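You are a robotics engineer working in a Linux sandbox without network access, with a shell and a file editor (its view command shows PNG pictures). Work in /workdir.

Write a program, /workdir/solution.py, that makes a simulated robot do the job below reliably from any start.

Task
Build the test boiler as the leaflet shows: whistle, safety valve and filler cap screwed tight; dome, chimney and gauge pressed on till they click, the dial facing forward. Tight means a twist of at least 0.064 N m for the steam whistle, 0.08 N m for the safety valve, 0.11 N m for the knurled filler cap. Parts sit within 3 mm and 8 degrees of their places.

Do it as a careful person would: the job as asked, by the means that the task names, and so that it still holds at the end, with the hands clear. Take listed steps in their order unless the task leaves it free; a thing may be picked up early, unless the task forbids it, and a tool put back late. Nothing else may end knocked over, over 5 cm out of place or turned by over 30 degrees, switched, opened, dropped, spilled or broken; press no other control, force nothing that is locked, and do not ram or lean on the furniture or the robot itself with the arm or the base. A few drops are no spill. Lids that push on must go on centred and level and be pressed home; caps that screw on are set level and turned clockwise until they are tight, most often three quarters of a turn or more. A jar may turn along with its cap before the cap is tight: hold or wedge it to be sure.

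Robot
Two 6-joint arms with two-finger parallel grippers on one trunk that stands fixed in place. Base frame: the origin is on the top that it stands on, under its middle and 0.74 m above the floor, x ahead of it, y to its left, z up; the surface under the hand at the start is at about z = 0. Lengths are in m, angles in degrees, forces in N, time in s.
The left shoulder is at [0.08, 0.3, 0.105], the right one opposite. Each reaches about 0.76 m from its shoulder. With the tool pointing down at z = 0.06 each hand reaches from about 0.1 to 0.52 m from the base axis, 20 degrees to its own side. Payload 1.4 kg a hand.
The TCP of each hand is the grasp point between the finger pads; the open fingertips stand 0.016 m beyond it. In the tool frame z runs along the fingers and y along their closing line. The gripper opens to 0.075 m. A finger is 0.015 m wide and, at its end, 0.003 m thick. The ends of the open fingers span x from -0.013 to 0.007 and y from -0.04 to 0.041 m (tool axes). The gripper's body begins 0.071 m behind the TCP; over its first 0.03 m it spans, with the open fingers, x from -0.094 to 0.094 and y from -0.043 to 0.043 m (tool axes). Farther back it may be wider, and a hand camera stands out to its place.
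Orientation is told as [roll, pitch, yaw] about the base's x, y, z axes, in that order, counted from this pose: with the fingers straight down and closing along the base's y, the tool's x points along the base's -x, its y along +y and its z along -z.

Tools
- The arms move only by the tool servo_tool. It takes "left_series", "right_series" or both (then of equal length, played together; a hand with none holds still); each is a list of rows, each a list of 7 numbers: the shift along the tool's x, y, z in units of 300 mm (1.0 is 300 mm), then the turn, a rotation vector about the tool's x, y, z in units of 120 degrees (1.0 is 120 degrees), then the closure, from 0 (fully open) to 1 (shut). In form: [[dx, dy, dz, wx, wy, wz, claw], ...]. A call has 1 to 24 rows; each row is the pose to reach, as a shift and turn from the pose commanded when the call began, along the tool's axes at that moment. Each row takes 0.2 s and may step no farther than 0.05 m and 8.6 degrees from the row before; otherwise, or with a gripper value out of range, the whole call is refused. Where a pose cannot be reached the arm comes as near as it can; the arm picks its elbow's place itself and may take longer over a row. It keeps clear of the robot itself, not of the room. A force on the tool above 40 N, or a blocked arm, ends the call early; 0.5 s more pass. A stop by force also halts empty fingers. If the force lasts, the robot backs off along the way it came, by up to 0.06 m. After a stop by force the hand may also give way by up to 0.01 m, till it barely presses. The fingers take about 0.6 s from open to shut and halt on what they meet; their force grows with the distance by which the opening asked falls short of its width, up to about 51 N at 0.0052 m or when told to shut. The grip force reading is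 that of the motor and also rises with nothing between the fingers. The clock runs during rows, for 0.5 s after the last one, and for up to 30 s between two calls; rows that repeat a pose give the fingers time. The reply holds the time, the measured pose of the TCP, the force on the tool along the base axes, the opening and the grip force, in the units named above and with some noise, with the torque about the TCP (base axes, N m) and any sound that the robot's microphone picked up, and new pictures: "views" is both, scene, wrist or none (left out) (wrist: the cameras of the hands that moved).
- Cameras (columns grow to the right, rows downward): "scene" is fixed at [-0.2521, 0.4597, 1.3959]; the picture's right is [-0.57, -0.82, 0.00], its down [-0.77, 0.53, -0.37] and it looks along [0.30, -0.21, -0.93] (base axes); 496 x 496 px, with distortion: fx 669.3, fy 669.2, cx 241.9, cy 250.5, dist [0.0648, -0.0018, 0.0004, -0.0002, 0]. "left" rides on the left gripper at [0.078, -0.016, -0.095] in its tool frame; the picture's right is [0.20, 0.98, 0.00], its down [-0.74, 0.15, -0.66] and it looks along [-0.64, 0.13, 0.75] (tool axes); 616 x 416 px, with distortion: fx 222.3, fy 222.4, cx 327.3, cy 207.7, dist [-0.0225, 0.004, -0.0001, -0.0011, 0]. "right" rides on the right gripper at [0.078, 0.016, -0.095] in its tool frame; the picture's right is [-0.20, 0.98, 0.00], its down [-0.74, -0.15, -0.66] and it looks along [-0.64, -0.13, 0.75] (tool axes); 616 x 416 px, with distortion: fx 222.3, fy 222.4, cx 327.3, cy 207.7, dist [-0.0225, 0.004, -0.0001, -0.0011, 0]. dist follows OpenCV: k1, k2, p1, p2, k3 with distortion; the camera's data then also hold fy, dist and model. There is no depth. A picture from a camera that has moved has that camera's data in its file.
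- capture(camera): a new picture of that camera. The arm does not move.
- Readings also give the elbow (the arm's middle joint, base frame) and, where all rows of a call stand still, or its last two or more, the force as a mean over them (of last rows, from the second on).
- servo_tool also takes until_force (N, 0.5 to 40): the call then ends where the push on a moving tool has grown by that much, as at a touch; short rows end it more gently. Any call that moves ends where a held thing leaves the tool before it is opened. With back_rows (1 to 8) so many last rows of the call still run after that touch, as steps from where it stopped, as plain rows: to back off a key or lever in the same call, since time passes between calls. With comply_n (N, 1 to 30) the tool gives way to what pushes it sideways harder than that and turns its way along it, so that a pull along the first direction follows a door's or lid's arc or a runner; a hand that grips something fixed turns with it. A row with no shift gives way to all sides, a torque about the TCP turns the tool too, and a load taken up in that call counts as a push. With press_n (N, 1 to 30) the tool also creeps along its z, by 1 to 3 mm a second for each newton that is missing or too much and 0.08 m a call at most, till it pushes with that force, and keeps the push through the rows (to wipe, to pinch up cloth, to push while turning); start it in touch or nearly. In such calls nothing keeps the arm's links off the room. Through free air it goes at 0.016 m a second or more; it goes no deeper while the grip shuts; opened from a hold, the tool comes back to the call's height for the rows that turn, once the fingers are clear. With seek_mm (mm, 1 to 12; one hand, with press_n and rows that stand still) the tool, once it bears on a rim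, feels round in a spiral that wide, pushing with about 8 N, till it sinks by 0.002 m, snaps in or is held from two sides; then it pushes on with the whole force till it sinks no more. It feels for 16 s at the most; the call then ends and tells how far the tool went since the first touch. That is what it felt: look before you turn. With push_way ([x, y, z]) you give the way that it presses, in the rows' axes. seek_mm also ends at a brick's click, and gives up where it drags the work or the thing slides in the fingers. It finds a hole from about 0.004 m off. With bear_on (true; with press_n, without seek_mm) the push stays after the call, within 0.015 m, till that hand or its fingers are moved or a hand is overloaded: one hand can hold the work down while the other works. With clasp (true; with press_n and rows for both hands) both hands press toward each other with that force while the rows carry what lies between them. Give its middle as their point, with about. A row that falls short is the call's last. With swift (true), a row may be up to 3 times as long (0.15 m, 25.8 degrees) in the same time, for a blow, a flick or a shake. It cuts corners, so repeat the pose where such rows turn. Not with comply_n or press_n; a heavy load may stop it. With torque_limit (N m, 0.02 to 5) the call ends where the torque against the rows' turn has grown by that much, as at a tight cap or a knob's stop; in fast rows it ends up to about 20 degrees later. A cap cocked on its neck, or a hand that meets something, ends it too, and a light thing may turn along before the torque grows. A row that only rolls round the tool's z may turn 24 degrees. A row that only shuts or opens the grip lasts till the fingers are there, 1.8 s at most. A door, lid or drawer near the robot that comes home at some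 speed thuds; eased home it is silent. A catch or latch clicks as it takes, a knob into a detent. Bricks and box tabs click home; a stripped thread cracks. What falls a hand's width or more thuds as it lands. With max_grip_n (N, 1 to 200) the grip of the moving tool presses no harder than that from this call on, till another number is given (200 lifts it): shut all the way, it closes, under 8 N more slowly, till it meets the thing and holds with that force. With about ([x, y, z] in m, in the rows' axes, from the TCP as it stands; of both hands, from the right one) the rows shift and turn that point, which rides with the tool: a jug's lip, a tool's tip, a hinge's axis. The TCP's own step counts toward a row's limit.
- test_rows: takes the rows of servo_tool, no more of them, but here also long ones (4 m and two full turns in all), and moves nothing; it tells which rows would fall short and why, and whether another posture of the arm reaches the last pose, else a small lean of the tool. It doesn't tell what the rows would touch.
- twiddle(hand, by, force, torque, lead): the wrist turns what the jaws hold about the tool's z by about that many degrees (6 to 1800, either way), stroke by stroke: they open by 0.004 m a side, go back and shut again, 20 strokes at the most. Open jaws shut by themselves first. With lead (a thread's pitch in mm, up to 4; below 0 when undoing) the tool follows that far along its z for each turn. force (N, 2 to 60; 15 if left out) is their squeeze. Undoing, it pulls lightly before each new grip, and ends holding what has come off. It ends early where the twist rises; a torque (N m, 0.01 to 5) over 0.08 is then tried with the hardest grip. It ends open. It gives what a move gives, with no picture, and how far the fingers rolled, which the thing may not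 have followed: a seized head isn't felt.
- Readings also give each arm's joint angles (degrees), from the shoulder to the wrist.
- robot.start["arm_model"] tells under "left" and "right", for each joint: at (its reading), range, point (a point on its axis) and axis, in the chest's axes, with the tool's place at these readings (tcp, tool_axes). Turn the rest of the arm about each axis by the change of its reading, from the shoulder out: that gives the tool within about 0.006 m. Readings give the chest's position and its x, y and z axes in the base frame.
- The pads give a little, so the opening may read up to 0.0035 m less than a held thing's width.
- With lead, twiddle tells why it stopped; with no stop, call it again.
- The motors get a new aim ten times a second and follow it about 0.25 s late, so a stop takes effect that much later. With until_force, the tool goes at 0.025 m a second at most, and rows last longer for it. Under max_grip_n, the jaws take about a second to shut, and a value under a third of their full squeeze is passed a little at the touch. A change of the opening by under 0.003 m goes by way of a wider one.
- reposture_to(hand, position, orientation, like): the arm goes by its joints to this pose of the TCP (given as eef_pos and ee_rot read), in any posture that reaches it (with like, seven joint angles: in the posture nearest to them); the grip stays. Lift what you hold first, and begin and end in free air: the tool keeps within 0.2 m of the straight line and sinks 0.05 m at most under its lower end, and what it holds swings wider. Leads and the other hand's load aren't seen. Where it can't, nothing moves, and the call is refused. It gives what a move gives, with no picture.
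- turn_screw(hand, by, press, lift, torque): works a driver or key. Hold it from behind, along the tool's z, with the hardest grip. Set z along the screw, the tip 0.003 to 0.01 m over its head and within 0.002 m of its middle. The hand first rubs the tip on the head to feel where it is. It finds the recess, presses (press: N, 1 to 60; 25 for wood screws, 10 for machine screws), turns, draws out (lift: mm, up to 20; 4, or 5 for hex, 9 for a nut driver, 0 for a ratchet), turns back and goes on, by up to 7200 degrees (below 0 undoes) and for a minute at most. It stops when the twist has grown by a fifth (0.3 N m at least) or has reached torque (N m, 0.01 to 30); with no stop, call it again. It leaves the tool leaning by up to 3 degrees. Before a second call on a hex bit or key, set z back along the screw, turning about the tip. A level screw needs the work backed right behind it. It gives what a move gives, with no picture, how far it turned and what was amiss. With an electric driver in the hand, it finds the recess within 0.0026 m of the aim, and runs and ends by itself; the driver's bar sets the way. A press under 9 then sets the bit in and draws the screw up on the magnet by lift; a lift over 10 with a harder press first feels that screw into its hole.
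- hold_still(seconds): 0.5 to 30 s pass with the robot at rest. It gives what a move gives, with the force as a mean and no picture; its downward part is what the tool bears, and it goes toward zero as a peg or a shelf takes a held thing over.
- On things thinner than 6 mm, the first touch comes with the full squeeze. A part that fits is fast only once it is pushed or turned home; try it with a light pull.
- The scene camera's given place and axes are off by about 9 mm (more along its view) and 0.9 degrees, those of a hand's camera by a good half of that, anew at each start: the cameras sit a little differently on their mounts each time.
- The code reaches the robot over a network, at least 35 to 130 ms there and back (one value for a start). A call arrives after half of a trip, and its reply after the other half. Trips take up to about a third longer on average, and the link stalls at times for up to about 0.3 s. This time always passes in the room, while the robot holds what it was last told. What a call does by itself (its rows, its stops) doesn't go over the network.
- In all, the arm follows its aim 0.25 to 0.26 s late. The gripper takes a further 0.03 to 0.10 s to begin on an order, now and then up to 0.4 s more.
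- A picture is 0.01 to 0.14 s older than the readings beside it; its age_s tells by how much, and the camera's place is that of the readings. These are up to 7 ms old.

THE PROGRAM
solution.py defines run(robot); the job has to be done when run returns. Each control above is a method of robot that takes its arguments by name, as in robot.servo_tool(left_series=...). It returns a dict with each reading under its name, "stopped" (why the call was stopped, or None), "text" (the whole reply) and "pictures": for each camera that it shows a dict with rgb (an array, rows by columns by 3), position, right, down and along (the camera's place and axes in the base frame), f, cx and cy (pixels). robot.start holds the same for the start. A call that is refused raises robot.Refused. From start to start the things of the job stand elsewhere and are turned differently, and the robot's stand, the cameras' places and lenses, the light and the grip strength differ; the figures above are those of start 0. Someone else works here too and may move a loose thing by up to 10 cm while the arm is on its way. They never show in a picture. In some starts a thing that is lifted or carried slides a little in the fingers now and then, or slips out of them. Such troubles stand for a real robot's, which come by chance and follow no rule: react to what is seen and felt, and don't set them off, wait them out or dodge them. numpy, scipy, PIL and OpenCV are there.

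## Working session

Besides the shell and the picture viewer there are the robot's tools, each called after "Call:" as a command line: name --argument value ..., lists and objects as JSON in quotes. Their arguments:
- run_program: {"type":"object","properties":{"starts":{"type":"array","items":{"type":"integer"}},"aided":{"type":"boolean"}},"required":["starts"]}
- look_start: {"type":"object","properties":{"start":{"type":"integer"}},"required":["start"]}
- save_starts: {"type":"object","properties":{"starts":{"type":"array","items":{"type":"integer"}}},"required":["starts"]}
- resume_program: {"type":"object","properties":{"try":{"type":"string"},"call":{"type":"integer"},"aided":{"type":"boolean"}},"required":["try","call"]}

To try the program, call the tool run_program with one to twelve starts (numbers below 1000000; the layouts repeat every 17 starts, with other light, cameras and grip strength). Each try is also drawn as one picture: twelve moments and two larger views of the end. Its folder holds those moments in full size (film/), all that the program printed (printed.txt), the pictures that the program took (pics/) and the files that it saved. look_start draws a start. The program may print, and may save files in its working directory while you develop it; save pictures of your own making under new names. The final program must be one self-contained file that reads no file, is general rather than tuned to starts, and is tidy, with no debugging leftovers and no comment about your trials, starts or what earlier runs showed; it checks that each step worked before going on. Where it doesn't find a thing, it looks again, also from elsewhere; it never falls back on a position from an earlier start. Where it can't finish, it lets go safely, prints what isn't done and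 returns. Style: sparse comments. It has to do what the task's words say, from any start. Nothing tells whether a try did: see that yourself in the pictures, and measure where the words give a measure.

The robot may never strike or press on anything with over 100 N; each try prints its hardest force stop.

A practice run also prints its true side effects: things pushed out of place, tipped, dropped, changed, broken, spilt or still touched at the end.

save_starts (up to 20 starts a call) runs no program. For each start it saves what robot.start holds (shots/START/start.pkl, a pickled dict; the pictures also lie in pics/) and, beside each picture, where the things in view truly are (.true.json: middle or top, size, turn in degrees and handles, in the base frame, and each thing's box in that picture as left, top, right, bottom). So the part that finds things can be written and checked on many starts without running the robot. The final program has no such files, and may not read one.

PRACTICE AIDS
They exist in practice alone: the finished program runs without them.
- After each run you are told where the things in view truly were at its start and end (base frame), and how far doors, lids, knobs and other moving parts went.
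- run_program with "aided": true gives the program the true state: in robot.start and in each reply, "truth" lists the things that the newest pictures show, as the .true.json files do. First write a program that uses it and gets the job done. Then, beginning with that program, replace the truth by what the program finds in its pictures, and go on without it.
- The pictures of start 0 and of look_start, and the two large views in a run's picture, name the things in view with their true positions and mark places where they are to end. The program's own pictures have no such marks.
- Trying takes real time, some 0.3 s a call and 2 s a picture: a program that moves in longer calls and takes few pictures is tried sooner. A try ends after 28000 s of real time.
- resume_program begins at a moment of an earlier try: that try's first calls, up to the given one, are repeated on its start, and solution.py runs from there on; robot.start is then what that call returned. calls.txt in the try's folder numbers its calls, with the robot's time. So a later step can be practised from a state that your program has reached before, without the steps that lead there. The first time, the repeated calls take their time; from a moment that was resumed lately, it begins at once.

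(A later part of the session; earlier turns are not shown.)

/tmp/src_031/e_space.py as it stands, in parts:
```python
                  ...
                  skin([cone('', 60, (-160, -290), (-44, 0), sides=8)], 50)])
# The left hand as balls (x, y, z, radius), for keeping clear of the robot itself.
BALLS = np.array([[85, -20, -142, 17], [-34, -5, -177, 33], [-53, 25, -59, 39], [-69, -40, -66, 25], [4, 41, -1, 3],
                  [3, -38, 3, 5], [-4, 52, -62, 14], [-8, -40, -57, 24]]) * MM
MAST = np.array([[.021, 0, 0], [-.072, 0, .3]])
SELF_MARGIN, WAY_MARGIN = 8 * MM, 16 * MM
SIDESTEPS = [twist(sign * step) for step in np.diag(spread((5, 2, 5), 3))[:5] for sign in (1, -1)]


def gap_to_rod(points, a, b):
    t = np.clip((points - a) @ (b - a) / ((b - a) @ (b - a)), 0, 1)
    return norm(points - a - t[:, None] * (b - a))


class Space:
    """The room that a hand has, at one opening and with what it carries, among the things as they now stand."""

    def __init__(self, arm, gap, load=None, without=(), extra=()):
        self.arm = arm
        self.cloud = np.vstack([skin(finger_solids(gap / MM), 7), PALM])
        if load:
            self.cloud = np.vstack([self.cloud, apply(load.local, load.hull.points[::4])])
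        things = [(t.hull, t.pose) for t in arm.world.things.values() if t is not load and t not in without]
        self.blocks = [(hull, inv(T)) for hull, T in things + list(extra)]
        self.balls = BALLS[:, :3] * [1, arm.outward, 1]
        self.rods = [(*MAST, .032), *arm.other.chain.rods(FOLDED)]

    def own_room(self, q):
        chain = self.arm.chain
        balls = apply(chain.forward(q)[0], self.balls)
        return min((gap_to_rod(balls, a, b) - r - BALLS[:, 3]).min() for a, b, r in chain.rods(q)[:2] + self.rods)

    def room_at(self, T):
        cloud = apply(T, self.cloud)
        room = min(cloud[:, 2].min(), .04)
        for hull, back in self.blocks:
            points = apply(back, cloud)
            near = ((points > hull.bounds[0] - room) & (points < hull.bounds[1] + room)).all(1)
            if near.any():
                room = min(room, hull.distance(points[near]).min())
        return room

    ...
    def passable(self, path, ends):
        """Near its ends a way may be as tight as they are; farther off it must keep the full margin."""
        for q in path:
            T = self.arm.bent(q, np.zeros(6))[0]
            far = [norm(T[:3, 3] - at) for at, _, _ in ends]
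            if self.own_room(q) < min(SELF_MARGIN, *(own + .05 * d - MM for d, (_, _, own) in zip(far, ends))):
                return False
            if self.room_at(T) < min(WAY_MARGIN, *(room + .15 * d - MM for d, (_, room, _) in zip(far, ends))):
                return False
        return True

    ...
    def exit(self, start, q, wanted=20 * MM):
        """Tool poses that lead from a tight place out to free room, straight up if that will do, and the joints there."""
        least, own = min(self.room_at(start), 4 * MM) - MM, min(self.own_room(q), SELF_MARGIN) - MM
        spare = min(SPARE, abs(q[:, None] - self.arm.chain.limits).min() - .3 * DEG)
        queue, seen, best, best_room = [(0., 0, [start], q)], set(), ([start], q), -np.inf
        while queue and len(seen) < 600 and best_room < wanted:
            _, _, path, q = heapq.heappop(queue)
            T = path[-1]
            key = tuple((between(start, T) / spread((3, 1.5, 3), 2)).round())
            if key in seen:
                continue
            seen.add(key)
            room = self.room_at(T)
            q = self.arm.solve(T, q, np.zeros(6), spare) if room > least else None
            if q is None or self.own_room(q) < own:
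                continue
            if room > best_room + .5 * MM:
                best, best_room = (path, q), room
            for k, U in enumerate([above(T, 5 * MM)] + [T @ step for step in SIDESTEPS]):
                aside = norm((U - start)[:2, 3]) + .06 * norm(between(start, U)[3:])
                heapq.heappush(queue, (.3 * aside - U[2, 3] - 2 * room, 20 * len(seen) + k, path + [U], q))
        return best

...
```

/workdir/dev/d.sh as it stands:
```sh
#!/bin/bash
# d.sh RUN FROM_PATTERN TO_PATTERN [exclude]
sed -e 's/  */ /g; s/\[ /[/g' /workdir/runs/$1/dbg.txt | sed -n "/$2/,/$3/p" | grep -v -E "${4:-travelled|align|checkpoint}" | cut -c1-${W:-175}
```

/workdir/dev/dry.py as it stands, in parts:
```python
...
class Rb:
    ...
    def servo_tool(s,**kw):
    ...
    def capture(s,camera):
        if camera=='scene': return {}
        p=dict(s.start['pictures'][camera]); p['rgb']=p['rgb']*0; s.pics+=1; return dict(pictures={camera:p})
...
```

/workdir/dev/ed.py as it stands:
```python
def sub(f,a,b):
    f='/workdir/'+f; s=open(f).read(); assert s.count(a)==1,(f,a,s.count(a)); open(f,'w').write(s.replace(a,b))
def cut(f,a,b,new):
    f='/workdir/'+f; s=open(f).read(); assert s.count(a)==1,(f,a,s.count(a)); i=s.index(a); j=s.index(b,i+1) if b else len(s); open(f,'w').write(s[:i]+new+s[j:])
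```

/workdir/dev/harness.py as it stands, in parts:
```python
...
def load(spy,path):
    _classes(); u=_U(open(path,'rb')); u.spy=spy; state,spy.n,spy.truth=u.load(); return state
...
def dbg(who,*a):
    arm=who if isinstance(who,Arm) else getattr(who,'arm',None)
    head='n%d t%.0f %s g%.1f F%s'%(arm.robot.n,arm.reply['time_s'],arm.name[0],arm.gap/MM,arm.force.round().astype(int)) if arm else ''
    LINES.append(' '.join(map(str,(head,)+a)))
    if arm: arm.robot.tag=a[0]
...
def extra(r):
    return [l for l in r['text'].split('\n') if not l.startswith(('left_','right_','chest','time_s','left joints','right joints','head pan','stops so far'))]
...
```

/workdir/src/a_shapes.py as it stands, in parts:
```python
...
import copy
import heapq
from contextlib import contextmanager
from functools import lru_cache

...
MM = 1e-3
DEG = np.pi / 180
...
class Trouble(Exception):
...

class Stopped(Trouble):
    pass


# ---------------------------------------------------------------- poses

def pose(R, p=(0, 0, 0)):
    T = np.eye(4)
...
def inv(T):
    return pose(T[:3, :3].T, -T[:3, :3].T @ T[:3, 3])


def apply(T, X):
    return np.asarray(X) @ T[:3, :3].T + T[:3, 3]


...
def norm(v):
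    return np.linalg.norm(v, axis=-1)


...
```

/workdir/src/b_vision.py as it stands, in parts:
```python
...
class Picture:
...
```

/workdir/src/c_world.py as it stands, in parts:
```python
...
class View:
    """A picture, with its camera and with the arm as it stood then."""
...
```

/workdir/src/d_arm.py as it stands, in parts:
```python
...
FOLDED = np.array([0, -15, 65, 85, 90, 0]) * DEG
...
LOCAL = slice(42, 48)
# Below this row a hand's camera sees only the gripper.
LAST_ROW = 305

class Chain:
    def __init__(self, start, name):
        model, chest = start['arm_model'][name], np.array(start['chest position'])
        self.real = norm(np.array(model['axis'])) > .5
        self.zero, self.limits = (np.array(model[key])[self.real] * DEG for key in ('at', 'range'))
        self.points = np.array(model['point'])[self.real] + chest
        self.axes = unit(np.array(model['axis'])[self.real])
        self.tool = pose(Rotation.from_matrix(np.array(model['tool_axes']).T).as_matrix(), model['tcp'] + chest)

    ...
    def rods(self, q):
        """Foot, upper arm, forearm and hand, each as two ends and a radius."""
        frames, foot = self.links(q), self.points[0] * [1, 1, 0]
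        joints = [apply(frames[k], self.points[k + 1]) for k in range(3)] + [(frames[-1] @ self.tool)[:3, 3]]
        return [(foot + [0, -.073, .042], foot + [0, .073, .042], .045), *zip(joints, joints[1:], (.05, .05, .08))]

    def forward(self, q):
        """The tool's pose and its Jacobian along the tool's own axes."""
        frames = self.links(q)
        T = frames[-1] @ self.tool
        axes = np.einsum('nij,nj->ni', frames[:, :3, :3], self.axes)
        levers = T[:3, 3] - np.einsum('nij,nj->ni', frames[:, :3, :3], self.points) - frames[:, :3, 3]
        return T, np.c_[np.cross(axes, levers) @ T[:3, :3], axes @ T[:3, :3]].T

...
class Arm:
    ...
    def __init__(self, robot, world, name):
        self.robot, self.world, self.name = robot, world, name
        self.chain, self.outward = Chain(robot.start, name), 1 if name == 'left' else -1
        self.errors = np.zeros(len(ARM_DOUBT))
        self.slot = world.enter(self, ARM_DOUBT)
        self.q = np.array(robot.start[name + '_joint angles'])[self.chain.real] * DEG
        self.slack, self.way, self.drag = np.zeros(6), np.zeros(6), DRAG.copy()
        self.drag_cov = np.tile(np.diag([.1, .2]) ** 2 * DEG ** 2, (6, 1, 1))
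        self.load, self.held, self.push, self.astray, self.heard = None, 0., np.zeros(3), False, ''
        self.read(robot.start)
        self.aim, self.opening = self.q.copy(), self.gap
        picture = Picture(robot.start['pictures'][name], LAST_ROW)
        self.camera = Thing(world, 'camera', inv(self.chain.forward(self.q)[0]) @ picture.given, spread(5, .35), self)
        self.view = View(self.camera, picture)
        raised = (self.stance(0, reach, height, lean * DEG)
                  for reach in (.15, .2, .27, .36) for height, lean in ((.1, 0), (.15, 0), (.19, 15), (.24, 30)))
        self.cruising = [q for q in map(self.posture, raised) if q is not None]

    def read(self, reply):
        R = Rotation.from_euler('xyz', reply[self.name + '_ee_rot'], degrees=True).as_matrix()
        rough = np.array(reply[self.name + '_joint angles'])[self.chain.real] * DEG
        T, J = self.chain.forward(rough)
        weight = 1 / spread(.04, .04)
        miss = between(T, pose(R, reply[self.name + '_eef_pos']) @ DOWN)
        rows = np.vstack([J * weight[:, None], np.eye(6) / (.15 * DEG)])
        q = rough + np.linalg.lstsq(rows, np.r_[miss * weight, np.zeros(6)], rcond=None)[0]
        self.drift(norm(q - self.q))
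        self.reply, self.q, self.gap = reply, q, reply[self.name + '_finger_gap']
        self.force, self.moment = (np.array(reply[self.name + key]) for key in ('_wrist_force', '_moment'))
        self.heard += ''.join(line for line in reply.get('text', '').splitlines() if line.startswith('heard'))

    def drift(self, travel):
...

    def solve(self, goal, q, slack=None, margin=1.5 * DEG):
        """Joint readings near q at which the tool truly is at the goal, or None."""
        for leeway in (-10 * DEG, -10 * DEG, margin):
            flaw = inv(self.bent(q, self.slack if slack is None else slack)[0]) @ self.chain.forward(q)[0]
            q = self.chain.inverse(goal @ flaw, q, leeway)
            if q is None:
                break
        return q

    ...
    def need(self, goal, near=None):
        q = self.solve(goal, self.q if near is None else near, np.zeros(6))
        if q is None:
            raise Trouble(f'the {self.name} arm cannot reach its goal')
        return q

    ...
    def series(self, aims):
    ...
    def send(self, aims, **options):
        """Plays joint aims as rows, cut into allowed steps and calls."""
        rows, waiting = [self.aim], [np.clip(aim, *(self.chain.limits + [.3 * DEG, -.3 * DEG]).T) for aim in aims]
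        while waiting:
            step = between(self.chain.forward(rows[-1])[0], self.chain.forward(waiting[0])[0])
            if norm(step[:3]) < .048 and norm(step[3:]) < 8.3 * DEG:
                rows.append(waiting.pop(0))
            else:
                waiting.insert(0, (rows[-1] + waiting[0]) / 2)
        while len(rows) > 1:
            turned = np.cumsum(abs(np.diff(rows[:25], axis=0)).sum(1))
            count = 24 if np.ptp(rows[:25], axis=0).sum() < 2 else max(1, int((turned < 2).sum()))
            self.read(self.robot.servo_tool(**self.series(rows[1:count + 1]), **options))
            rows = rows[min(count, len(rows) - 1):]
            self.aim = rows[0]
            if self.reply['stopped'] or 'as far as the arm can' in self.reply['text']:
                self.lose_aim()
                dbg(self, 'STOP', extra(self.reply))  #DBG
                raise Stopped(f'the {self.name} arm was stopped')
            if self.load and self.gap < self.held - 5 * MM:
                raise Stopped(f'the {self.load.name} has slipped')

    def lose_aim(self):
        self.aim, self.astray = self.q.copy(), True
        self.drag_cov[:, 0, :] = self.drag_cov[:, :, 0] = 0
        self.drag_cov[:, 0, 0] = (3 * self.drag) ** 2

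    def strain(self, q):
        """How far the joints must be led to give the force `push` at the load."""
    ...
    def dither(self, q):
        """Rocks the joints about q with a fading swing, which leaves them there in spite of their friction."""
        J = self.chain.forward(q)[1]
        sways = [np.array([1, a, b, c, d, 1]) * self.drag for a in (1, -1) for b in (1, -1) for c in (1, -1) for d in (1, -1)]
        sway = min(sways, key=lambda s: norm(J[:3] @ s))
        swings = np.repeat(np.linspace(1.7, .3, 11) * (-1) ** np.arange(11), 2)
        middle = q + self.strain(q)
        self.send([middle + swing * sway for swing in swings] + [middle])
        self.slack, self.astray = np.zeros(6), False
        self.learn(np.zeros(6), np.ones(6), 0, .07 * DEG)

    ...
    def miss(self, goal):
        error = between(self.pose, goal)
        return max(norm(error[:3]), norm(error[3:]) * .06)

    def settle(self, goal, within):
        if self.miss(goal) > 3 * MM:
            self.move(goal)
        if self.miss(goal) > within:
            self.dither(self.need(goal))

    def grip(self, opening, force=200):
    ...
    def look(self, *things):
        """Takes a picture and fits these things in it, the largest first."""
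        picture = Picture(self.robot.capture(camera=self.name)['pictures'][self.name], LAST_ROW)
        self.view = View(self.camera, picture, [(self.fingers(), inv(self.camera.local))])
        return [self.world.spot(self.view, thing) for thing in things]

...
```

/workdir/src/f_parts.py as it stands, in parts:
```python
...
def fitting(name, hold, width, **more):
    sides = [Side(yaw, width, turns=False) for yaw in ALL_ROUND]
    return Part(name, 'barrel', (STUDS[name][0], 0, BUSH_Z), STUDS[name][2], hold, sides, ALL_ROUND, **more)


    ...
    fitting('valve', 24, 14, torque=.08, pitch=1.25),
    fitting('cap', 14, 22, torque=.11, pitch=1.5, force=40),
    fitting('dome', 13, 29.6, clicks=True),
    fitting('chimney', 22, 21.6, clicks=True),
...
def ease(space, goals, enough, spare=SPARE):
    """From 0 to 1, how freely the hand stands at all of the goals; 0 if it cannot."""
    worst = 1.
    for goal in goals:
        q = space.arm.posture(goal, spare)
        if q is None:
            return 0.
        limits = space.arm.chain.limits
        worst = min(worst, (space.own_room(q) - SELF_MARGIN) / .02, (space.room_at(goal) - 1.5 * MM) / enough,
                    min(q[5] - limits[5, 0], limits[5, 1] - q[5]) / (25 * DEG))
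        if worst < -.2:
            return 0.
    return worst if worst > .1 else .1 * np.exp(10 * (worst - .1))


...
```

```bash
cd /workdir; W=150 dev/d.sh 030_start54 PLAN.dome ENDEND "travelled|checkpoint|true |align" | head -110
```

```text
n426 t938 l g32.1 F[1 1 -2] PLAN dome [0. 0. 22. 0. 180. 0.] 59.99999999999999 real 1357
n431 t947 l g47.3 F[-3 4 0] sight [0.53 n187 s0.8 g-0.00] [0.34 7.72 60.05 -0.28 0.66 -0.86] err[1.7 -1.1 -0. ] tilt0
n433 t950 l g47.3 F[0 0 2] sight [0.46 n217 s1.0 g0.14 JOLT] [1.02 -3.13 18.01 0.01 0.47 0.3 ] err[-1.2 -2.1 -0.1] tilt0
n435 t953 l g47.3 F[-1 0 1] sight [0.53 n223 s2.0 g0.03] [-1.34 -2.76 0.71 0.09 0.06 0.34] err[-0.7 -1.8 -0.1] tilt0
n438 t960 l g47.3 F[0 0 0] sight [0.47 n217 s1.9 g0.04] [-0.13 -1.82 -2.45 0.07 -0.33 -0.36] err[-0.6 -1.8 -0.1] tilt0
n440 t962 l g29.0 F[0 0 1] held [0.49 n201 s0.7] [-0.05 0.1 -2.46 -0.04 -0.05 -0.75] err[0.1 -1.7 -0. ] tilt0 swell 0.002
n445 t971 l g29.0 F[1 -1 1] look [0.62 n983 s1.1] [0.33 n1257 s3.3] [0.49 n202 s0.8 g0.04] off [1.68 -0.27 52.56 -3.33 -10.37 -0.25] err[-1.5 1.3 2.6]
n447 t975 l g29.0 F[2 0 1] look [0.66 n1094 s1.4] [0.33 n1217 s3.0] [0.46 n200 s1.2 g0.06] off [-1.77 -1.82 25.5 -0.88 -3. 0.32] err[-1. 1.3 2.8] tilt
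n449 t978 l g29.0 F[1 -2 0] look [0.66 n1085 s2.0] [0.34 n1187 s1.7] [0.50 n208 s1.0 g0.08 JOLT] off [-2.19 -1.64 17.57 -0.56 -1.31 0.48] err[-1.9 2.4
n452 t986 l g29.0 F[0 0 -1] look [0.65 n1096 s2.3] [0.33 n1194 s1.6] [0.50 n208 s0.4 g0.01] off [-1.38 2.44 13.16 -0.46 -1.66 -0.05] err[-2.3 1.5 4.5]
n454 t992 l g29.0 F[-1 0 0] look [0.64 n1099 s1.6] [0.34 n1210 s1.4] [0.50 n208 s0.4 g0.01] off [-1.16 4.18 13.1 -0.35 -1.59 0.16] err[-1.2 1.9 4.4] t
n455 t996 l g29.0 F[0 0 13] dipped [0. 4.5] [-0.29 3.93 12.8 -0.07 1.26 0.28] [0.1946, 0.2142, 0.1307] 
n456 t996 l g29.0 F[0 0 13] sounded [3.06 4.45 8.2 -0.07 1.32 0.32] err[2.2 0.6 -0.5] tilt2
n460 t1004 l g29.0 F[-1 1 -1] look [0.64 n1155 s0.9] [0.35 n1221 s2.2] [0.48 n214 s0.5 g0.01] off [0.67 6.42 13.17 0.2 -2.26 0.29] err[1.3 0.9 0.5] ti
n462 t1011 l g29.0 F[0 1 -1] look [0.65 n1094 s1.2] [0.34 n1210 s1.6] [0.50 n208 s0.4 g0.01] off [0.35 5.8 12.57 0.19 -1.95 0.17] err[1.8 0.4 -0.1] ti
n464 t1017 l g29.0 F[0 -1 0] look [0.63 n1090 s2.3] [0.35 n1216 s1.2] [0.49 n214 s0.4 g0.01] off [0.43 5.36 13.18 0.18 -1.95 0.07] err[1.6 1. -0.5] ti
n465 t1020 l g29.0 F[-2 0 10] dipped [0. 4.5] [1.09 5.1 8.59 0.46 1.19 0.18] [0.1929, 0.2155, 0.1311] 
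n466 t1020 l g29.0 F[-2 0 10] sounded [1.37 5.14 8.22 0.46 1.19 0.18] err[2. -0.1 -0.5] tilt2
n470 t1029 l g29.0 F[0 1 -1] look [0.65 n1167 s0.8] [0.35 n1182 s2.1] [0.50 n208 s0.4 g0.01] off [0.39 1.43 11.66 0.26 -1.16 -0.06] err[1.8 0.5 -1. ] 
n472 t1035 l g29.0 F[-2 0 -2] look [0.66 n1102 s1.1] [0.35 n1166 s2.0] [0.48 n214 s0.4 g0.02] off [-0.76 0.66 11.55 0.22 -1.07 -0.24] err[1.4 0.4 -0.2
n474 t1042 l g29.0 F[-1 0 -1] look [0.66 n1096 s1.0] [0.35 n1173 s1.5] [0.51 n209 s0.4 g0.01] off [-0.24 0.63 12.31 0.21 -1.16 -0.15] err[1.8 0.2 -0.4
n475 t1045 l g29.0 F[0 0 0] dipped [0. 0.] [1.78 1.08 4.03 0.53 1.88 -0.04] [0.1912, 0.2116, 0.1272] 
n476 t1045 l g29.0 F[0 0 0] sunk [4.13]
n477 t1047 l g29.0 F[2 -1 3] press [1.89 0.98 -0.23 0.31 -0.62 0.03] [0.05 0. -0.07] 
n478 t1049 l g29.0 F[2 0 10] press [2.27 0.95 -0.93 0.31 -0.66 -0.16] [-0.13 -0.03 0.06] heard: snap
n482 t1058 l g36.9 F[1 2 -2] look [0.62 n908 s0.9] [0.36 n1132 s2.2] [0.14 n198 s0.8 BAD] off [0. 0. 0. 0. 0. 0.] err[-0. 0.4 0.3] tilt0 hand 
 TRUE dome [0.185, 0.205, 0.117] yaw -31.0 tilt 0 z [0.103, 0.131] | barrel [0.185, 0.205, 0.074] yaw -90.0 tilt 0 z [0.036, 0.112] |
n482 t1058 l g36.9 F[1 2 -2] PLAN chimney [-1.51 -0.4 30.86 -22.2 168.62 1.94] 90.0 real 1527
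n487 t1067 l g40.1 F[-2 5 -2] sight [0.72 n388 s0.7 g-0.00] [15.42 -3.52 85.47 0.71 0.75 0.44] err[-0.5 -0.7 -0.1] tilt0
n489 t1072 l g40.1 F[0 0 1] sight [0.64 n507 s1.1 g0.01] [-1.76 -0.25 11.3 0.22 -1.13 0.25] err[-0.6 -1.1 -0.1] tilt0
n491 t1074 l g40.1 F[1 0 2] sight [0.63 n533 s0.7 g0.41 JOLT] [0.71 0.07 0.28 0.84 0.1 4.17] err[1.6 -0.1 -0.1] tilt0
n494 t1081 l g40.1 F[1 -3 0] sight [0.63 n528 s3.5 g0.05] [-1.35 -0.62 -3.36 -0.03 -0.37 0.31] err[2.1 -1. -0. ] tilt0
n496 t1083 l g21.0 F[2 -2 0] held [0.56 n484 s0.8] [-1.46 0.05 -3.55 0.17 -0.3 0.71] err[2.3 -1. 0.1] tilt0 swell 0.001
n502 t1091 l g21.0 F[1 0 2] look [0.63 n443 s1.2] [0.31 n879 s3.3] [0.57 n484 s0.4 g0.00] off [7.87 5.94 30.36 -1.06 -0.23 -0.7 ] err[-2.3 2.1 3.6] ti
n504 t1094 l g21.0 F[2 1 1] look [0.69 n550 s1.3] [0.28 n929 s1.7] [0.48 n484 s0.3 g0.00] off [-0.52 2.7 24.06 -0.42 -0.04 0.4 ] err[-2.5 1.5 4.3] til
n506 t1097 l g21.0 F[1 1 1] look [0.65 n575 s1.1] [0.29 n914 s1.7] [0.47 n483 s0.7 g0.01] off [0.62 -0.31 14.6 -0.28 -0.53 0.14] err[-1.7 2.4 3.8] til
n509 t1105 l g21.0 F[0 1 0] look [0.61 n590 s1.1] [0.34 n908 s1.9] [0.43 n484 s0.7 g0.06] off [-2.96 4.15 13.1 -0.31 -1.71 -0.26] err[-2. 1.8 4.3] til
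n510 t1108 l g21.0 F[-2 0 14] dipped [0. 4.5] [-1.66 3.63 12.09 -0.34 2.21 -0.23] [0.1852, 0.2961, 0.1368] 
n511 t1108 l g21.0 F[-2 0 14] sounded [2.72 5.47 8.18 -0.36 2.23 -0.22] err[4.1 3.2 -0.6] tilt2
n515 t1116 l g21.0 F[1 0 -1] look [0.62 n612 s0.6] [0.36 n922 s1.9] [0.48 n483 s0.8 g-0.00] off [-0. 0.99 10.64 -0.28 -1.53 0.19] err[2. 3.7 0.8] tilt
n517 t1122 l g21.0 F[0 0 -1] look [0.58 n635 s1.5] [0.35 n918 s1.1] [0.48 n483 s0.8 g0.02] off [-1.05 -0.22 10.02 -0.3 -1.05 -0.01] err[2.3 4.5 0.2] t
n519 t1128 l g21.0 F[1 1 0] look [0.60 n626 s0.3] [0.35 n933 s1.9] [0.48 n483 s0.9 g0.01] off [-0.51 -0.37 11.49 -0.24 -1.42 -0.11] err[2.6 4.3 0.7] t
n520 t1131 l g21.0 F[-2 1 8] dipped [0. 0.] [0.43 -0.23 8.26 0.01 1.66 -0.16] [0.183, 0.2906, 0.1367] 
n521 t1131 l g21.0 F[-2 1 8] sunk [-0.08]
n525 t1140 l g21.0 F[0 0 -2] look [0.62 n627 s0.8] [0.35 n926 s1.5] [0.48 n483 s0.9 g0.01] off [-0.38 -0.22 11.11 -0.21 -1.09 0.07] err[2.9 4.4 0.3] t
n526 t1143 l g21.0 F[-3 0 8] dipped [0. 0.] [0.58 -0.3 8.54 0.08 2.11 0.03] [0.1834, 0.2906, 0.1371] 
n527 t1143 l g21.0 F[-3 0 8] sunk [-0.34 -0.26]
n531 t1151 l g21.0 F[0 1 -1] look [0.63 n618 s0.4] [0.35 n925 s1.6] [0.46 n484 s0.8 g0.03] off [0.28 0.24 11.42 -0.21 -1.34 -0.1 ] err[2.4 3.9 0.6] ti
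n532 t1154 l g21.0 F[-1 1 7] dipped [0.8 0. ] [1.06 0.16 8.65 -0.02 1.82 -0.06] [0.1837, 0.291, 0.1371] 
n533 t1154 l g21.0 F[-1 1 7] sunk [-0.43 -0.35 -0.09]
n537 t1162 l g21.0 F[1 0 -1] look [0.61 n616 s0.5] [0.35 n923 s1.4] [0.46 n484 s0.8 g0.03] off [-0.67 0.05 12.55 -0.17 -1.52 0.08] err[2.4 4.7 0.7] ti
n539 t1168 l g21.0 F[0 1 -1] look [0.60 n634 s1.0] [0.35 n924 s1.0] [0.48 n483 s0.8 g0.00] off [-1.38 0.23 10.75 -0.08 -1.27 -0.17] err[2.8 3.8 1. ] t
n541 t1175 l g21.0 F[0 1 0] look [0.59 n628 s0.7] [0.36 n924 s1.0] [0.47 n483 s1.0 g0.02] off [-0.96 -0.84 11.64 -0.19 -1.47 -0.08] err[2.1 3.8 0.8] t
n542 t1178 l g21.0 F[-2 1 8] dipped [-0.8 0. ] [-0.15 -1.02 8.51 0.06 1.92 -0.03] [0.1827, 0.2898, 0.137] 
n543 t1178 l g21.0 F[-2 1 8] sunk [-0.29 -0.21 0.05 0.14]
n547 t1186 l g21.0 F[-1 1 -1] look [0.59 n613 s1.0] [0.36 n918 s0.9] [0.45 n483 s0.8 g0.01] off [-1.05 1.16 12.51 -0.19 -1.54 0.14] err[2. 3.8 0.7] ti
n549 t1192 l g21.0 F[0 0 -1] look [0.60 n628 s0.6] [0.35 n925 s1.0] [0.47 n483 s0.9 g0.02] off [-0.95 0.59 11.14 -0.12 -1.16 0.05] err[2.3 4.2 0.3] ti
n550 t1196 l g21.0 F[-2 1 9] dipped [0. 0.7] [0.09 0.29 8.55 0.14 1.8 -0.1 ] [0.1829, 0.2911, 0.1371] 
n551 t1196 l g21.0 F[-2 1 9] sunk [-0.42 -0.34 -0.08 0.01 -0.13]
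n555 t1204 l g21.0 F[0 0 0] look [0.62 n615 s0.5] [0.35 n918 s1.0] [0.46 n483 s0.9 g0.03] off [-0.08 -0.43 12.12 -0.21 -1.42 0.21] err[2. 4.2 0.3] til
n556 t1207 l g21.0 F[-2 1 8] dipped [0. -0.7] [0.76 -0.79 8.53 0.16 2.12 0.1 ] [0.1837, 0.2903, 0.1371] 
n557 t1207 l g21.0 F[-2 1 8] sunk [-0.33 -0.25 0.01 0.1 -0.04 0.09]
n561 t1216 l g21.0 F[0 0 0] look [0.63 n599 s0.6] [0.37 n914 s1.2] [0.45 n484 s0.8 g0.02] off [1.57 0.76 12.02 -0.1 -1.42 0.1 ] err[2.7 4.3 0.2] tilt1
n563 t1222 l g21.0 F[0 0 -1] look [0.62 n605 s0.8] [0.35 n922 s0.8] [0.45 n484 s0.8 g0.03] off [1.42 0.32 12.01 -0.24 -1.32 -0.01] err[2.6 4. 0.2] til
n565 t1228 l g21.0 F[0 1 -1] look [0.63 n609 s0.5] [0.34 n929 s1.5] [0.45 n484 s0.8 g0.03] off [1.16 0.58 11.51 -0.09 -1.36 -0.16] err[2.3 4.1 0.7] ti
n566 t1231 l g21.0 F[-2 2 8] dipped [1.5 0.4] [1.91 0.17 8.52 0.08 1.9 -0.22] [0.1847, 0.2911, 0.137] 
n567 t1231 l g21.0 F[-2 2 8] sunk [-0.31 -0.23 0.04 0.12 -0.01 0.11 0.02]
n571 t1240 l g21.0 F[0 0 -1] look [0.58 n642 s0.6] [0.36 n926 s1.3] [0.47 n483 s0.9 g0.01] off [-2.18 -1.02 11.67 -0.21 -1.41 -0.12] err[1.9 3.6 0.9] 
n573 t1246 l g21.0 F[-1 0 -1] look [0.54 n635 s1.7] [0.37 n922 s0.8] [0.48 n483 s0.9 g0.02] off [-2.04 -0.46 11.94 -0.11 -1.46 0.04] err[2.1 4.1 1.1] 
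n575 t1252 l g21.0 F[-1 1 0] look [0.58 n642 s0.5] [0.35 n941 s1.3] [0.47 n483 s0.8 g0.03] off [-2.28 -0.69 11.18 -0.09 -1.25 -0.02] err[1.9 3.9 0.4] 
n576 t1256 l g21.0 F[-2 1 9] dipped [-1.5 -0.4] [-1.22 -0.85 8.61 0.21 1.95 -0.06] [0.1816, 0.2902, 0.1371] 
n577 t1256 l g21.0 F[-2 1 9] sunk [-0.35 -0.27 -0.01 0.08 -0.06 0.07 -0.02 -0.04]
n581 t1264 l g21.0 F[0 0 -1] look [0.58 n629 s0.6] [0.36 n935 s1.5] [0.45 n485 s0.8 g0.05] off [-1.54 2.46 10.79 -0.1 -1.16 0.01] err[2.7 4. 1. ] tilt
n583 t1270 l g21.0 F[1 0 -1] look [0.60 n620 s1.4] [0.37 n920 s0.6] [0.45 n483 s0.8 g0.01] off [-1.18 1.44 11.95 -0.18 -1.34 -0.02] err[2. 4.1 0.1] ti
n584 t1273 l g21.0 F[-2 1 8] dipped [0. 1.5] [-0.31 1.16 8.38 0.1 1.87 -0.06] [0.1825, 0.2918, 0.1369] 
n585 t1273 l g21.0 F[-2 1 8] sunk [-0.19 -0.11 0.15 0.24 0.1 0.23 0.14 0.12 0.16]
n589 t1281 l g21.0 F[0 1 0] look [0.62 n625 s0.6] [0.36 n934 s1.3] [0.47 n485 s1.0 g0.03] off [0.24 -1.67 11.79 -0.21 -1.4 -0.07] err[2.4 4. 1. ] tilt
n590 t1284 l g21.0 F[-2 1 8] dipped [0. -1.5] [0.97 -1.94 8.26 0.01 1.69 -0.03] [0.1837, 0.289, 0.1367] 
n591 t1284 l g21.0 F[-2 1 8] sunk [-0.07 0.01 0.27 0.36 0.22 0.35 0.26 0.23 0.28 0.12]
n595 t1293 l g21.0 F[0 1 -1] look [0.58 n635 s0.6] [0.35 n935 s1.5] [0.46 n483 s0.8 g0.03] off [-2.06 0.52 11.61 -0.21 -1.44 -0.09] err[2. 4.2 0.8] ti
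n596 t1296 l g21.0 F[-2 1 7] dipped [-1.2 0.8] [-1.16 0.43 8.36 -0. 1.73 -0.14] [0.1816, 0.2911, 0.137] 
n597 t1296 l g21.0 F[-2 1 7] sunk [-0.35 -0.26 0. 0.09 -0.05 0.08 -0.01 -0.04 0.01 -0.15 -0.27]
n601 t1304 l g21.0 F[0 -1 -1] look [0.62 n613 s0.7] [0.35 n922 s1.0] [0.47 n485 s0.9 g0.02] off [1.04 -1.09 11.71 -0.17 -1.38 -0.02] err[2.2 4.5 0.9] 
n603 t1310 l g21.0 F[0 -1 -2] look [0.62 n607 s0.9] [0.36 n921 s0.4] [0.46 n484 s0.9 g0.02] off [1.6 -0.75 11.94 -0.25 -1.48 0.04] err[2.7 3.9 1.1] ti
n605 t1316 l g21.0 F[-1 1 -1] look [0.63 n607 s0.6] [0.35 n928 s2.0] [0.45 n483 s0.9 g0.02] off [1.46 0.09 11.89 -0.12 -1.57 -0.12] err[2.5 3.7 0.1] t
n606 t1319 l g21.0 F[-2 1 8] dipped [1.2 -0.8] [2.39 0.37 8.06 0.11 1.81 0.04] [0.1851, 0.291, 0.1366] 
n607 t1319 l g21.0 F[-2 1 8] sunk [0.06 0.14 0.4 0.49 0.35 0.48 0.39 0.37 0.41 0.25 0.13 0.4 ]
n611 t1328 l g21.0 F[0 0 0] look [0.62 n622 s0.9] [0.36 n921 s0.9] [0.47 n483 s0.9 g0.02] off [-0.99 0.61 11.62 -0.09 -1.26 0.17] err[2.2 4.2 0.8] til
n613 t1334 l g21.0 F[0 0 -1] look [0.63 n625 s0.8] [0.35 n933 s1.9] [0.48 n483 s1.0 g0.01] off [-0.4 0.02 11.48 -0.12 -1.36 -0.09] err[2.8 4.6 0.7] ti
n614 t1337 l g21.0 F[-2 1 8] dipped [0. 0.] [0.57 0.17 8.3 0.09 1.89 -0.15] [0.1833, 0.291, 0.1369] 
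n615 t1337 l g21.0 F[-2 1 8] sunk [-0.2 -0.11 0.15 0.24 0.1 0.23 0.13 0.11 0.16 -0. -0.12 0.15 -0.26]
 TROUBLE the chimney does not go on its stud
 TRUE chimney [0.185, 0.288, 0.149] yaw 2.0 tilt 2 z [0.113, 0.186] | firebox [0.185, 0.195, 0.03] yaw -90.0 tilt 0 z [0.0, 0.06] |
n626 t37 r g75.1 F[0 0 -2] PLAN gauge [3.76 -0. 39.44 -177.27 0. 31.26] 0.0 real 1960
n634 t1371 r g30.4 F[2 0 2] sight [0.55 n222 s0.6 g0.00] [9.45 -4.48 45.06 -0.37 -1.27 -1.12] err[0.2 0.1 -0.7] tilt0
n636 t1374 r g30.4 F[-1 1 1] sight [0.60 n259 s0.6 g0.01] [6.21 0.16 14.02 0.01 -0.46 -0.07] err[0.2 -0.1 -0.7] tilt0
n638 t1376 r g30.4 F[0 1 2] sight [0.54 n267 s1.3 g0.02] [0.66 0.57 -0.44 0.02 0.07 -0.01] err[0.2 0.1 -0.7] tilt0
n640 t1378 r g11.1 F[-1 1 6] held [0.51 n210 s0.6] [0.72 -0.04 -0.74 -0.01 -0.08 0.02] err[-0.1 0.1 -0.6] tilt0 swell 0.002
n646 t1386 r g11.1 F[-1 -4 -2] look [0.58 n694 s1.7] [0.34 n389 s1.9] [0.55 n209 s0.4 g0.01] off [7.02 0.94 66.09 0.07 -0.13 0.84] err[1.2 -2.4 1.5] t
n648 t1389 r g11.1 F[2 2 1] look [0.61 n611 s1.0] [0.33 n348 s1.3] [0.61 n208 s0.6 g0.00] off [0.98 -0.13 28.26 -0.02 -0.1 -0.08] err[-1.3 -1.9 0.6] t
n650 t1392 r g11.1 F[0 0 1] look [0.59 n604 s2.7] [0.31 n345 s1.1] [0.58 n208 s0.6 g0.01] off [-0.2 0.27 16.43 -0.06 0.09 0.14] err[-0.9 -1.8 0.7] til
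n653 t1399 r g11.1 F[0 1 0] look [0.65 n674 s0.6] [0.31 n389 s1.1] [0.57 n208 s0.6 g0.01] off [0.65 -4.43 11.75 0.12 0.34 0.07] err[-0.7 -1.8 0. ] til
n655 t1406 r g11.1 F[1 0 -1] look [0.65 n681 s1.0] [0.32 n389 s1.2] [0.59 n205 s0.7 g0.00] off [0.02 -3.68 10.52 0.28 0.44 0.03] err[-1. -2.2 0.8] til
n656 t1409 r g11.1 F[-2 -3 2] dipped [0. 4.5] [0.05 -3.82 8.35 0.21 0.12 0.07] [0.1525, 0.0788, 0.1013] 
n657 t1409 r g11.1 F[-2 -3 2] sounded [-1.14 -3.62 7.51 0.21 0.11 0.07] err[-0.9 -0.9 -1.2] tilt0
n661 t1417 r g11.1 F[0 0 0] look [0.60 n562 s3.2] [0.32 n359 s1.8] [0.56 n208 s0.6 g0.00] off [-0.06 -1.73 9.67 -0.13 0.1 0.01] err[0.1 -1. -0. ] tilt
n663 t1422 r g11.1 F[0 0 0] look [0.61 n568 s1.8] [0.33 n349 s1.4] [0.57 n208 s0.6 g0.01] off [-0.88 -0.54 10.09 0.05 0.28 0.06] err[-0.8 -1.2 -0.6] t
n665 t1428 r g11.1 F[0 -1 -1] look [0.62 n560 s0.8] [0.35 n341 s0.8] [0.58 n208 s0.6 g0.01] off [0.04 -0.6 7.58 0.05 0.17 0.08] err[-0.8 -0.1 -0.1] ti
n666 t1431 r g11.1 F[-1 -2 -1] dipped [0. 0.] [-0.34 -1. 3.17 -0.03 -0.37 0.11] [0.1563, 0.0781, 0.0969] 
n667 t1431 r g11.1 F[-1 -2 -1] sunk [4.37]
```

```bash
cd /workdir; grep -l -i crack runs/*/calls.txt runs/*/dbg.txt 2>/dev/null | head; python3 - <<'E'
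import pickle,glob,collections
C=collections.Counter()
for f in sorted(glob.glob('/workdir/runs/03[01]*/log.pkl')+glob.glob('/workdir/runs/029*/log.pkl')):
    st,log=pickle.load(open(f,'rb'))
    for k,kw,r,tag in log:
        for l in r['text'].split('\n'):
            if l.startswith('heard'): C[k,l]+=1
        if r.get('stopped'): C[k,str(r['stopped'])[:150]]+=1
for k,v in C.items(): print(v,k)
print([l[2]['text'] for l in log if l[0]=='capture'][0]); print([l[2]['text'] for l in log if l[0]=='servo_tool'][0])
E
W=170 dev/d.sh 030_start55 PLAN.barrel PLAN.whistle | head -30; for r in 56 58 61; do grep -h -E "PLAN (cap|dome|chimney|gauge)|sweep|TROUBLE" runs/030_start$r/dbg.txt | sed 's/  */ /g' | cut -c1-120; done
```

```text
21 ('servo_tool', 'heard: snap')
1 ('servo_tool', 'stopped in row 14 (right hand): the held thing left the tool; the commanded pose is now the measured one')
1 ('servo_tool', 'stopped in row 1 (right hand): the force on the tool passed its limit at 40 N (the readings are from after the stop); the commanded pose is now the me')
15 ('servo_tool', 'heard: pop')
taken
time_s: 3.4
left_eef_pos: [0.2145, 0.3012, 0.1392]
left_ee_rot: [0.1, 1.5, 0.1]
left_wrist_force: [2.1, -0.6, 1.0]
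left_mean force: [1.74, -0.74, 1.26]
left_moment: [-0.06, -0.02, 0.02]
left_finger_gap: 0.0751
left_grip_force: 0.0
left_joint angles: [-0.3, -14.7, 0.0, 114.4, 81.8, 90.1, -0.2]
left_elbow: [0.0118, 0.2995, 0.3595]
right_eef_pos: [0.0672, -0.5703, 0.1197]
right_ee_rot: [1.0, 0.4, -1.4]
right_wrist_force: [-0.2, -0.1, 1.2]
right_mean force: [-0.24, 0.39, 0.22]
right_moment: [-0.01, 0.0, -0.01]
right_finger_gap: 0.0751
right_grip_force: 0.1
right_joint angles: [-79.2, 1.9, 0.0, 103.9, 75.3, 90.1, -77.9]
right_elbow: [0.0668, -0.3295, 0.3708]
left joints allow a turn about the tool's z of: [120.0, -130.0]
chest position: [-0.0001, -0.0, 0.105]
chest axes: [[1.0, 0.0, 0.0], [0.0, 1.0, 0.0], [0.0, 0.0, 1.0]]
head pan, tilt: [-22.1, 57.4]
n31 t40 l g48.1 F[1 0 1] PLAN barrel [0. 1.55 41.96 162. -0. -0. ] 0.0 real 71
n36 t46 l g73.8 F[-3 -1 -2] sight [0.29 n1267 s1.5 g0.00] [8.87 -17.39 73.39 -3.47 3.58 1.75] err[0.2 -0. 0. ] tilt0
n38 t51 l g73.8 F[0 0 1] sight [0.28 n1296 s1.3 g0.00] [-2.67 -6.09 14.19 -0.07 -0.47 -0.49] err[0.1 0. 0. ] tilt0
n40 t54 l g73.8 F[-1 0 2] sight [0.28 n1276 s3.2 g0.04] [-0.88 -0.84 1.67 0.12 -0.05 -0.06] err[0.1 0.1 0. ] tilt0
n42 t60 l g73.8 F[0 -1 0] sight [0.27 n1193 s1.9 g0.01] [0.15 0.29 -1.95 0.4 -0.05 0.09] err[0.1 0.1 0. ] tilt0
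n44 t62 l g55.5 F[-1 -1 0] held [0.25 n1144 s0.8] [-0.14 0.05 -1.73 0.82 0.01 0.01] err[0.3 -0. -0.2] tilt0 swell -0.002
n45 t66 l g55.0 F[0 -1 -2] corner [-1 -1] 7
n50 t73 l g55.0 F[2 1 -4] look [0.42 n318 s3.3] [0.27 n1362 s3.8 g0.16 JOLT] off [38.41 -4.58 38.33 17.6 -5.74 0.61] err[-2.1 -21.5 7.4] tilt24 hand [-1.02 -0.09 13.51 0.
 TROUBLE the left arm cannot reach its goal
 TRUE barrel [0.17, 0.192, 0.103] yaw -90.0 tilt 24 z [0.052, 0.153] | firebox [0.185, 0.195, 0.03] yaw -90.0 tilt 0 z [0.0, 0.06] |
n128 t219 r g10.6 F[2 4 6] sweep -51 29 109
n230 t442 r g12.8 F[3 2 5] sweep -1 59 159
n297 t612 r g24.9 F[-1 0 -3] PLAN cap [ 0. 0. 23. 46.59 -173.87 -0. ] 29.999999999999996 real 976
n331 t674 r g20.1 F[ 1 -1 5] sweep -19 31 141
 TROUBLE the right arm cannot reach its goal
n380 t802 r g0.0 F[0 0 0] PLAN dome [ 0. 0. 22. 155.88 -90. 0. ] 45.0 real 1201
 TROUBLE the dome does not go on its stud
n551 t1180 r g47.8 F[ 0 -1 -2] PLAN chimney [ 0. 0. 31. 90. -155.88 -0. ] 90.0 real 1816
 TROUBLE the chimney does not click
n129 t227 r g10.7 F[2 2 4] sweep 54 134 214
n239 t488 r g23.7 F[2 0 1] sweep 18 58 178
n310 t669 r g23.9 F[-1 0 -2] PLAN cap [ 0. 0. 23. 23.49 -178.46 -0. ] 45.0 real 1032
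n346 t735 r g20.2 F[3 2 4] sweep -8 42 152
n421 t943 r g31.8 F[-1 1 -1] PLAN dome [ 0. 0. 22. 0. 180. 0.] 165.0 real 1373
 TROUBLE the dome does not click
n536 t1184 r g47.9 F[-1 1 -2] PLAN chimney [ 0. 0. 31. 46.59 -173.87 -0. ] 119.99999999999999 real 1701
 TROUBLE the chimney does not go on its stud
n672 t1469 r g39.6 F[ 0 0 -2] PLAN gauge [ 4.41 -1.91 39. 115.46 -119.84 -35.3 ] 0.0 real 2118
 TROUBLE the right arm was stopped
n138 t245 r g10.8 F[1 3 5] sweep 44 124 204
n250 t511 r g23.7 F[1 0 2] sweep 0 40 160
n319 t686 r g23.5 F[ 0 -1 -1] PLAN cap [ 0. 0. 23. 23.49 -178.46 -0. ] 75.0 real 1028
n357 t760 r g20.4 F[2 1 3] sweep -6 74 154
 TROUBLE the cap has come off its stud
n397 t862 r g0.0 F[-2 1 -2] PLAN dome [ 0. 0. 22. 0. 180. 0.] 165.0 real 1228
 TROUBLE the dome is not between the fingers
n432 t898 r g47.3 F[ 0 -1 0] PLAN chimney [ 0. 0. 31. 68.88 -166.3 -0. ] 105.0 real 1277
 TROUBLE the chimney does not go on its stud
n575 t1215 r g39.8 F[-1 -1 -1] PLAN gauge [ 4.2 -3.76 38.54 116.19 -125.24 -46.94] 0.0 real 1729
 TROUBLE the right arm was stopped
```

```bash
cd /workdir; python3 - <<'E'
import pickle,glob,collections,re
for f in sorted(glob.glob('/workdir/runs/030*/log.pkl')+glob.glob('/workdir/runs/029*/log.pkl')):
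    st,log=pickle.load(open(f,'rb')); run=f.split('/')[-2]
    plans=[(int(m.group(1)),m.group(2)) for m in re.finditer(r'n(\d+) .*PLAN (\w+)',open(f.replace('log.pkl','dbg.txt')).read())]
    out=[]
    for n,(k,kw,r,tag) in enumerate(log):
        for l in r['text'].split('\n'):
            if l.startswith('heard'):
                h='left' if 'left_series' in kw else 'right'
                out.append('%s:%s@%d(%s z%.1f F%.0f)'%([p for a,p in plans if a<=n][-1],l[7:],n+1,tag,r[h+'_eef_pos'][2]*1e3,r[h+'_wrist_force'][2]))
    print(run,' '.join(out))
E
```

```text
029_start34 
029_start44 
030_start52 
030_start54 dome:snap@478(press z121.5 F10) gauge:snap@668(sunk z94.2 F3)
030_start55 
030_start56 
030_start57 dome:snap@529(press z122.0 F4) chimney:snap@564(align z131.1 F6) chimney:pop@570(align z133.2 F-3) chimney:snap@576(align z131.2 F5) chimney:pop@582(align z132.7 F-4) chimney:snap@588(align z131.5 F8) chimney:pop@591(sunk z135.5 F1) chimney:snap@600(align z131.6 F7) chimney:pop@606(align z133.4 F-4) chimney:snap@612(align z132.0 F5) chimney:pop@615(sunk z135.9 F2) chimney:snap@622(align z132.4 F5) chimney:pop@625(sunk z136.7 F1) chimney:snap@632(align z132.3 F6) chimney:pop@635(sunk z135.6 F2) chimney:snap@642(align z132.2 F7) chimney:pop@646(sunk z132.9 F-1) chimney:snap@653(align z132.4 F8) chimney:pop@659(align z132.4 F-4) chimney:snap@664(align z132.1 F7) chimney:pop@667(sunk z135.4 F1) chimney:snap@674(align z132.4 F6) chimney:pop@678(sunk z134.0 F-3) chimney:snap@684(align z132.8 F6) chimney:pop@687(sunk z134.9 F1) chimney:snap@695(align z132.0 F8) chimney:pop@698(sunk z134.8 F1) chimney:snap@705(align z132.1 F7) chimney:pop@711(align z133.1 F-5) chimney:snap@716(align z132.4 F7) chimney:pop@721(sunk z157.3 F-2) gauge:snap@814(press z90.4 F6)
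030_start58 
030_start60 dome:snap@454(press z122.5 F5) chimney:snap@547(sunk z127.7 F5)
030_start61 
```

```bash
cd /workdir; cat > /tmp/e4.py <<'E'
exec(open('/workdir/dev/ed.py').read())
sub('src/a_shapes.py','''class Stopped(Trouble):
    pass
''','''class Stopped(Trouble):
    pass


class Slipped(Trouble):
    pass
''')
# ---- arm
sub('src/d_arm.py',"# Below this row","""# The left hand as balls (x, y, z, radius), for keeping clear of the robot itself.
BALLS = np.array([[85, -20, -142, 17], [-34, -5, -177, 33], [-53, 25, -59, 39], [-69, -40, -66, 25], [4, 41, -1, 3],
                  [3, -38, 3, 5], [-4, 52, -62, 14], [-8, -40, -57, 24]]) * MM
MAST = (np.array([.021, 0, 0]), np.array([-.072, 0, .3]), .032)
SELF_MARGIN = 10 * MM
# Below this row""")
sub('src/d_arm.py',"class Chain:",'''def gap_to_rod(points, a, b):
    t = np.clip((points - a) @ (b - a) / ((b - a) @ (b - a)), 0, 1)
    return norm(points - a - t[:, None] * (b - a))


class Chain:''')
sub('src/d_arm.py',"np.zeros(3), False, ''\n","np.zeros(3), False, []\n        self.fixtures = [MAST, *Chain(robot.start, 'right' if name == 'left' else 'left').rods(FOLDED)]\n")
sub('src/d_arm.py',"""        self.heard += ''.join(line for line in reply.get('text', '').splitlines() if line.startswith('heard'))
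""","""        self.listen(reply)

    def listen(self, reply):
        for line in reply.get('text', '').splitlines():
            if line.startswith('heard'):
                self.heard += re.findall('snap|click|pop|crack|thud', line)
""")
sub('src/a_shapes.py',"import heapq\n","import heapq\nimport re\n")
sub('src/d_arm.py',"    def solve(self",'''    def own_room(self, q):
        """How far the hand is from the robot itself."""
        balls = apply(self.chain.forward(q)[0], BALLS[:, :3] * [1, self.outward, 1])
        return min((gap_to_rod(balls, a, b) - r - BALLS[:, 3]).min() for a, b, r in self.chain.rods(q)[:2] + self.fixtures)

    def spare(self, q):
        return np.minimum(q - self.chain.limits[:, 0], self.chain.limits[:, 1] - q).min()

    def solve(self''')
cut('src/d_arm.py',"            self.read(self.robot.servo_tool(","    def lose_aim",'''            try:
                self.read(self.robot.servo_tool(**self.series(rows[1:count + 1]), **options))
            except self.robot.Refused as refusal:
                raise Trouble(f'a move was refused ({refusal})')
            rows = rows[min(count, len(rows) - 1):]
            self.aim, stop = rows[0], self.reply['stopped'] or ''
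            halted = stop or 'as far as the arm can' in self.reply['text']
            if halted:
                self.lose_aim()
                dbg(self, 'STOP', extra(self.reply))  #DBG
            if self.load and (self.gap < self.held - 5 * MM or 'left the tool' in stop):
                raise Slipped(f'the {self.load.name} has slipped out of the fingers')
            if halted:
                raise Stopped(f'the {self.name} arm was stopped')

''')
sub('src/d_arm.py',"        sway = min(sways, key=lambda s: norm(J[:3] @ s))\n","        sway = min(sways, key=lambda s: norm(J[:3] @ s) - 2 * min(SELF_MARGIN, *(self.own_room(q + k * s) for k in (1.7, -1.7))))\n")
sub('src/d_arm.py',"""        if self.miss(goal) > within:
            self.dither(self.need(goal))
""","""        for slack in (1, 1.5):
            if self.miss(goal) > slack * within:
                self.dither(self.need(goal))

    def bear_down(self, force):
        \"\"\"Presses the load straight down with this force beyond the joints' friction.\"\"\"
        self.push = np.array([0, 0, -force])
        strain = self.strain(self.q)
        aim = self.q + strain + self.drag * np.clip(strain / (.3 * DEG), -1, 1)
        self.send(list(np.linspace(self.aim, aim, 6)[1:]) + [aim] * 2)

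    def relax(self):
        self.push = np.zeros(3)
        self.send([(self.aim + self.q) / 2, self.q])
""")
cut('src/d_arm.py',"        picture = Picture(self.robot.capture(","        self.view = View(self.camera, picture, [(","""        reply = self.robot.capture(camera=self.name)
        self.listen(reply)
        picture = Picture(reply['pictures'][self.name], LAST_ROW)
""")
# ---- space
cut('src/e_space.py',"# The left hand as balls","SIDESTEPS","WAY_MARGIN = 16 * MM\n")
cut('src/e_space.py',"def gap_to_rod","class Space","")
cut('src/e_space.py',"        self.balls = BALLS","        for hull, back","""        self.rims = (20 if load else 5) * MM

    def room_at(self, T):
        cloud = apply(T, self.cloud)
        low = cloud[:, 2].min()
        room = min(max(low - self.rims, min(low, 5 * MM)), .04)
""")
s=open('/workdir/src/e_space.py').read().replace('self.own_room(','self.arm.own_room(').replace("abs(q[:, None] - self.arm.chain.limits).min()","self.arm.spare(q)")
s=s.replace(", without=(), extra=()):",", without=()):").replace("""        things = [(t.hull, t.pose) for t in arm.world.things.values() if t is not load and t not in without]
        self.blocks = [(hull, inv(T)) for hull, T in things + list(extra)]
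""","""        self.blocks = [(t.hull, inv(t.pose)) for t in arm.world.things.values() if t is not load and t not in without]
""")
s=s.replace("heapq.heappush(queue, (.3 * aside - U[2, 3] - 2 * room,","heapq.heappush(queue, (.3 * aside - U[2, 3] - 2 * room,")
open('/workdir/src/e_space.py','w').write(s)
sub('src/f_parts.py',"space.own_room(q)","space.arm.own_room(q)")
sub('src/f_parts.py',"fitting('cap', 14, 22,","fitting('cap', 16, 21.3,")
sub('src/f_parts.py',"fitting('dome', 13, 29.6,","fitting('dome', 16, 29.6,")
E
python3 /tmp/e4.py; cat src/e_space.py | head -40
```

```text
# ---------------------------------------------------------------- free space

PALM = np.vstack([skin([box('', (-94, 40), (-43, 43), (-71, -130)), box('', (40, 96), (-43, 43), (-78, -130))], 16),
                  skin([cone('', 60, (-160, -290), (-44, 0), sides=8)], 50)])
WAY_MARGIN = 16 * MM
SIDESTEPS = [twist(sign * step) for step in np.diag(spread((5, 2, 5), 3))[:5] for sign in (1, -1)]


class Space:
    """The room that a hand has, at one opening and with what it carries, among the things as they now stand."""

    def __init__(self, arm, gap, load=None, without=()):
        self.arm = arm
        self.cloud = np.vstack([skin(finger_solids(gap / MM), 7), PALM])
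        if load:
            self.cloud = np.vstack([self.cloud, apply(load.local, load.hull.points[::4])])
        self.blocks = [(t.hull, inv(t.pose)) for t in arm.world.things.values() if t is not load and t not in without]
        self.rims = (20 if load else 5) * MM

    def room_at(self, T):
        cloud = apply(T, self.cloud)
        low = cloud[:, 2].min()
        room = min(max(low - self.rims, min(low, 5 * MM)), .04)
        for hull, back in self.blocks:
            points = apply(back, cloud)
            near = ((points > hull.bounds[0] - room) & (points < hull.bounds[1] + room)).all(1)
            if near.any():
                room = min(room, hull.distance(points[near]).min())
        return room

    def leg(self, a, b):
        step = between(self.arm.chain.forward(a)[0], self.arm.chain.forward(b)[0])
        count = int(max(norm(step[:3]) / .025, norm(step[3:]) / (6 * DEG), abs(b - a).max() / (6 * DEG))) + 1
        return [a + (b - a) * k / count for k in range(1, count + 1)]

    def passable(self, path, ends):
        """Near its ends a way may be as tight as they are; farther off it must keep the full margin."""
        for q in path:
            T = self.arm.bent(q, np.zeros(6))[0]
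            far = [norm(T[:3, 3] - at) for at, _, _ in ends]
```

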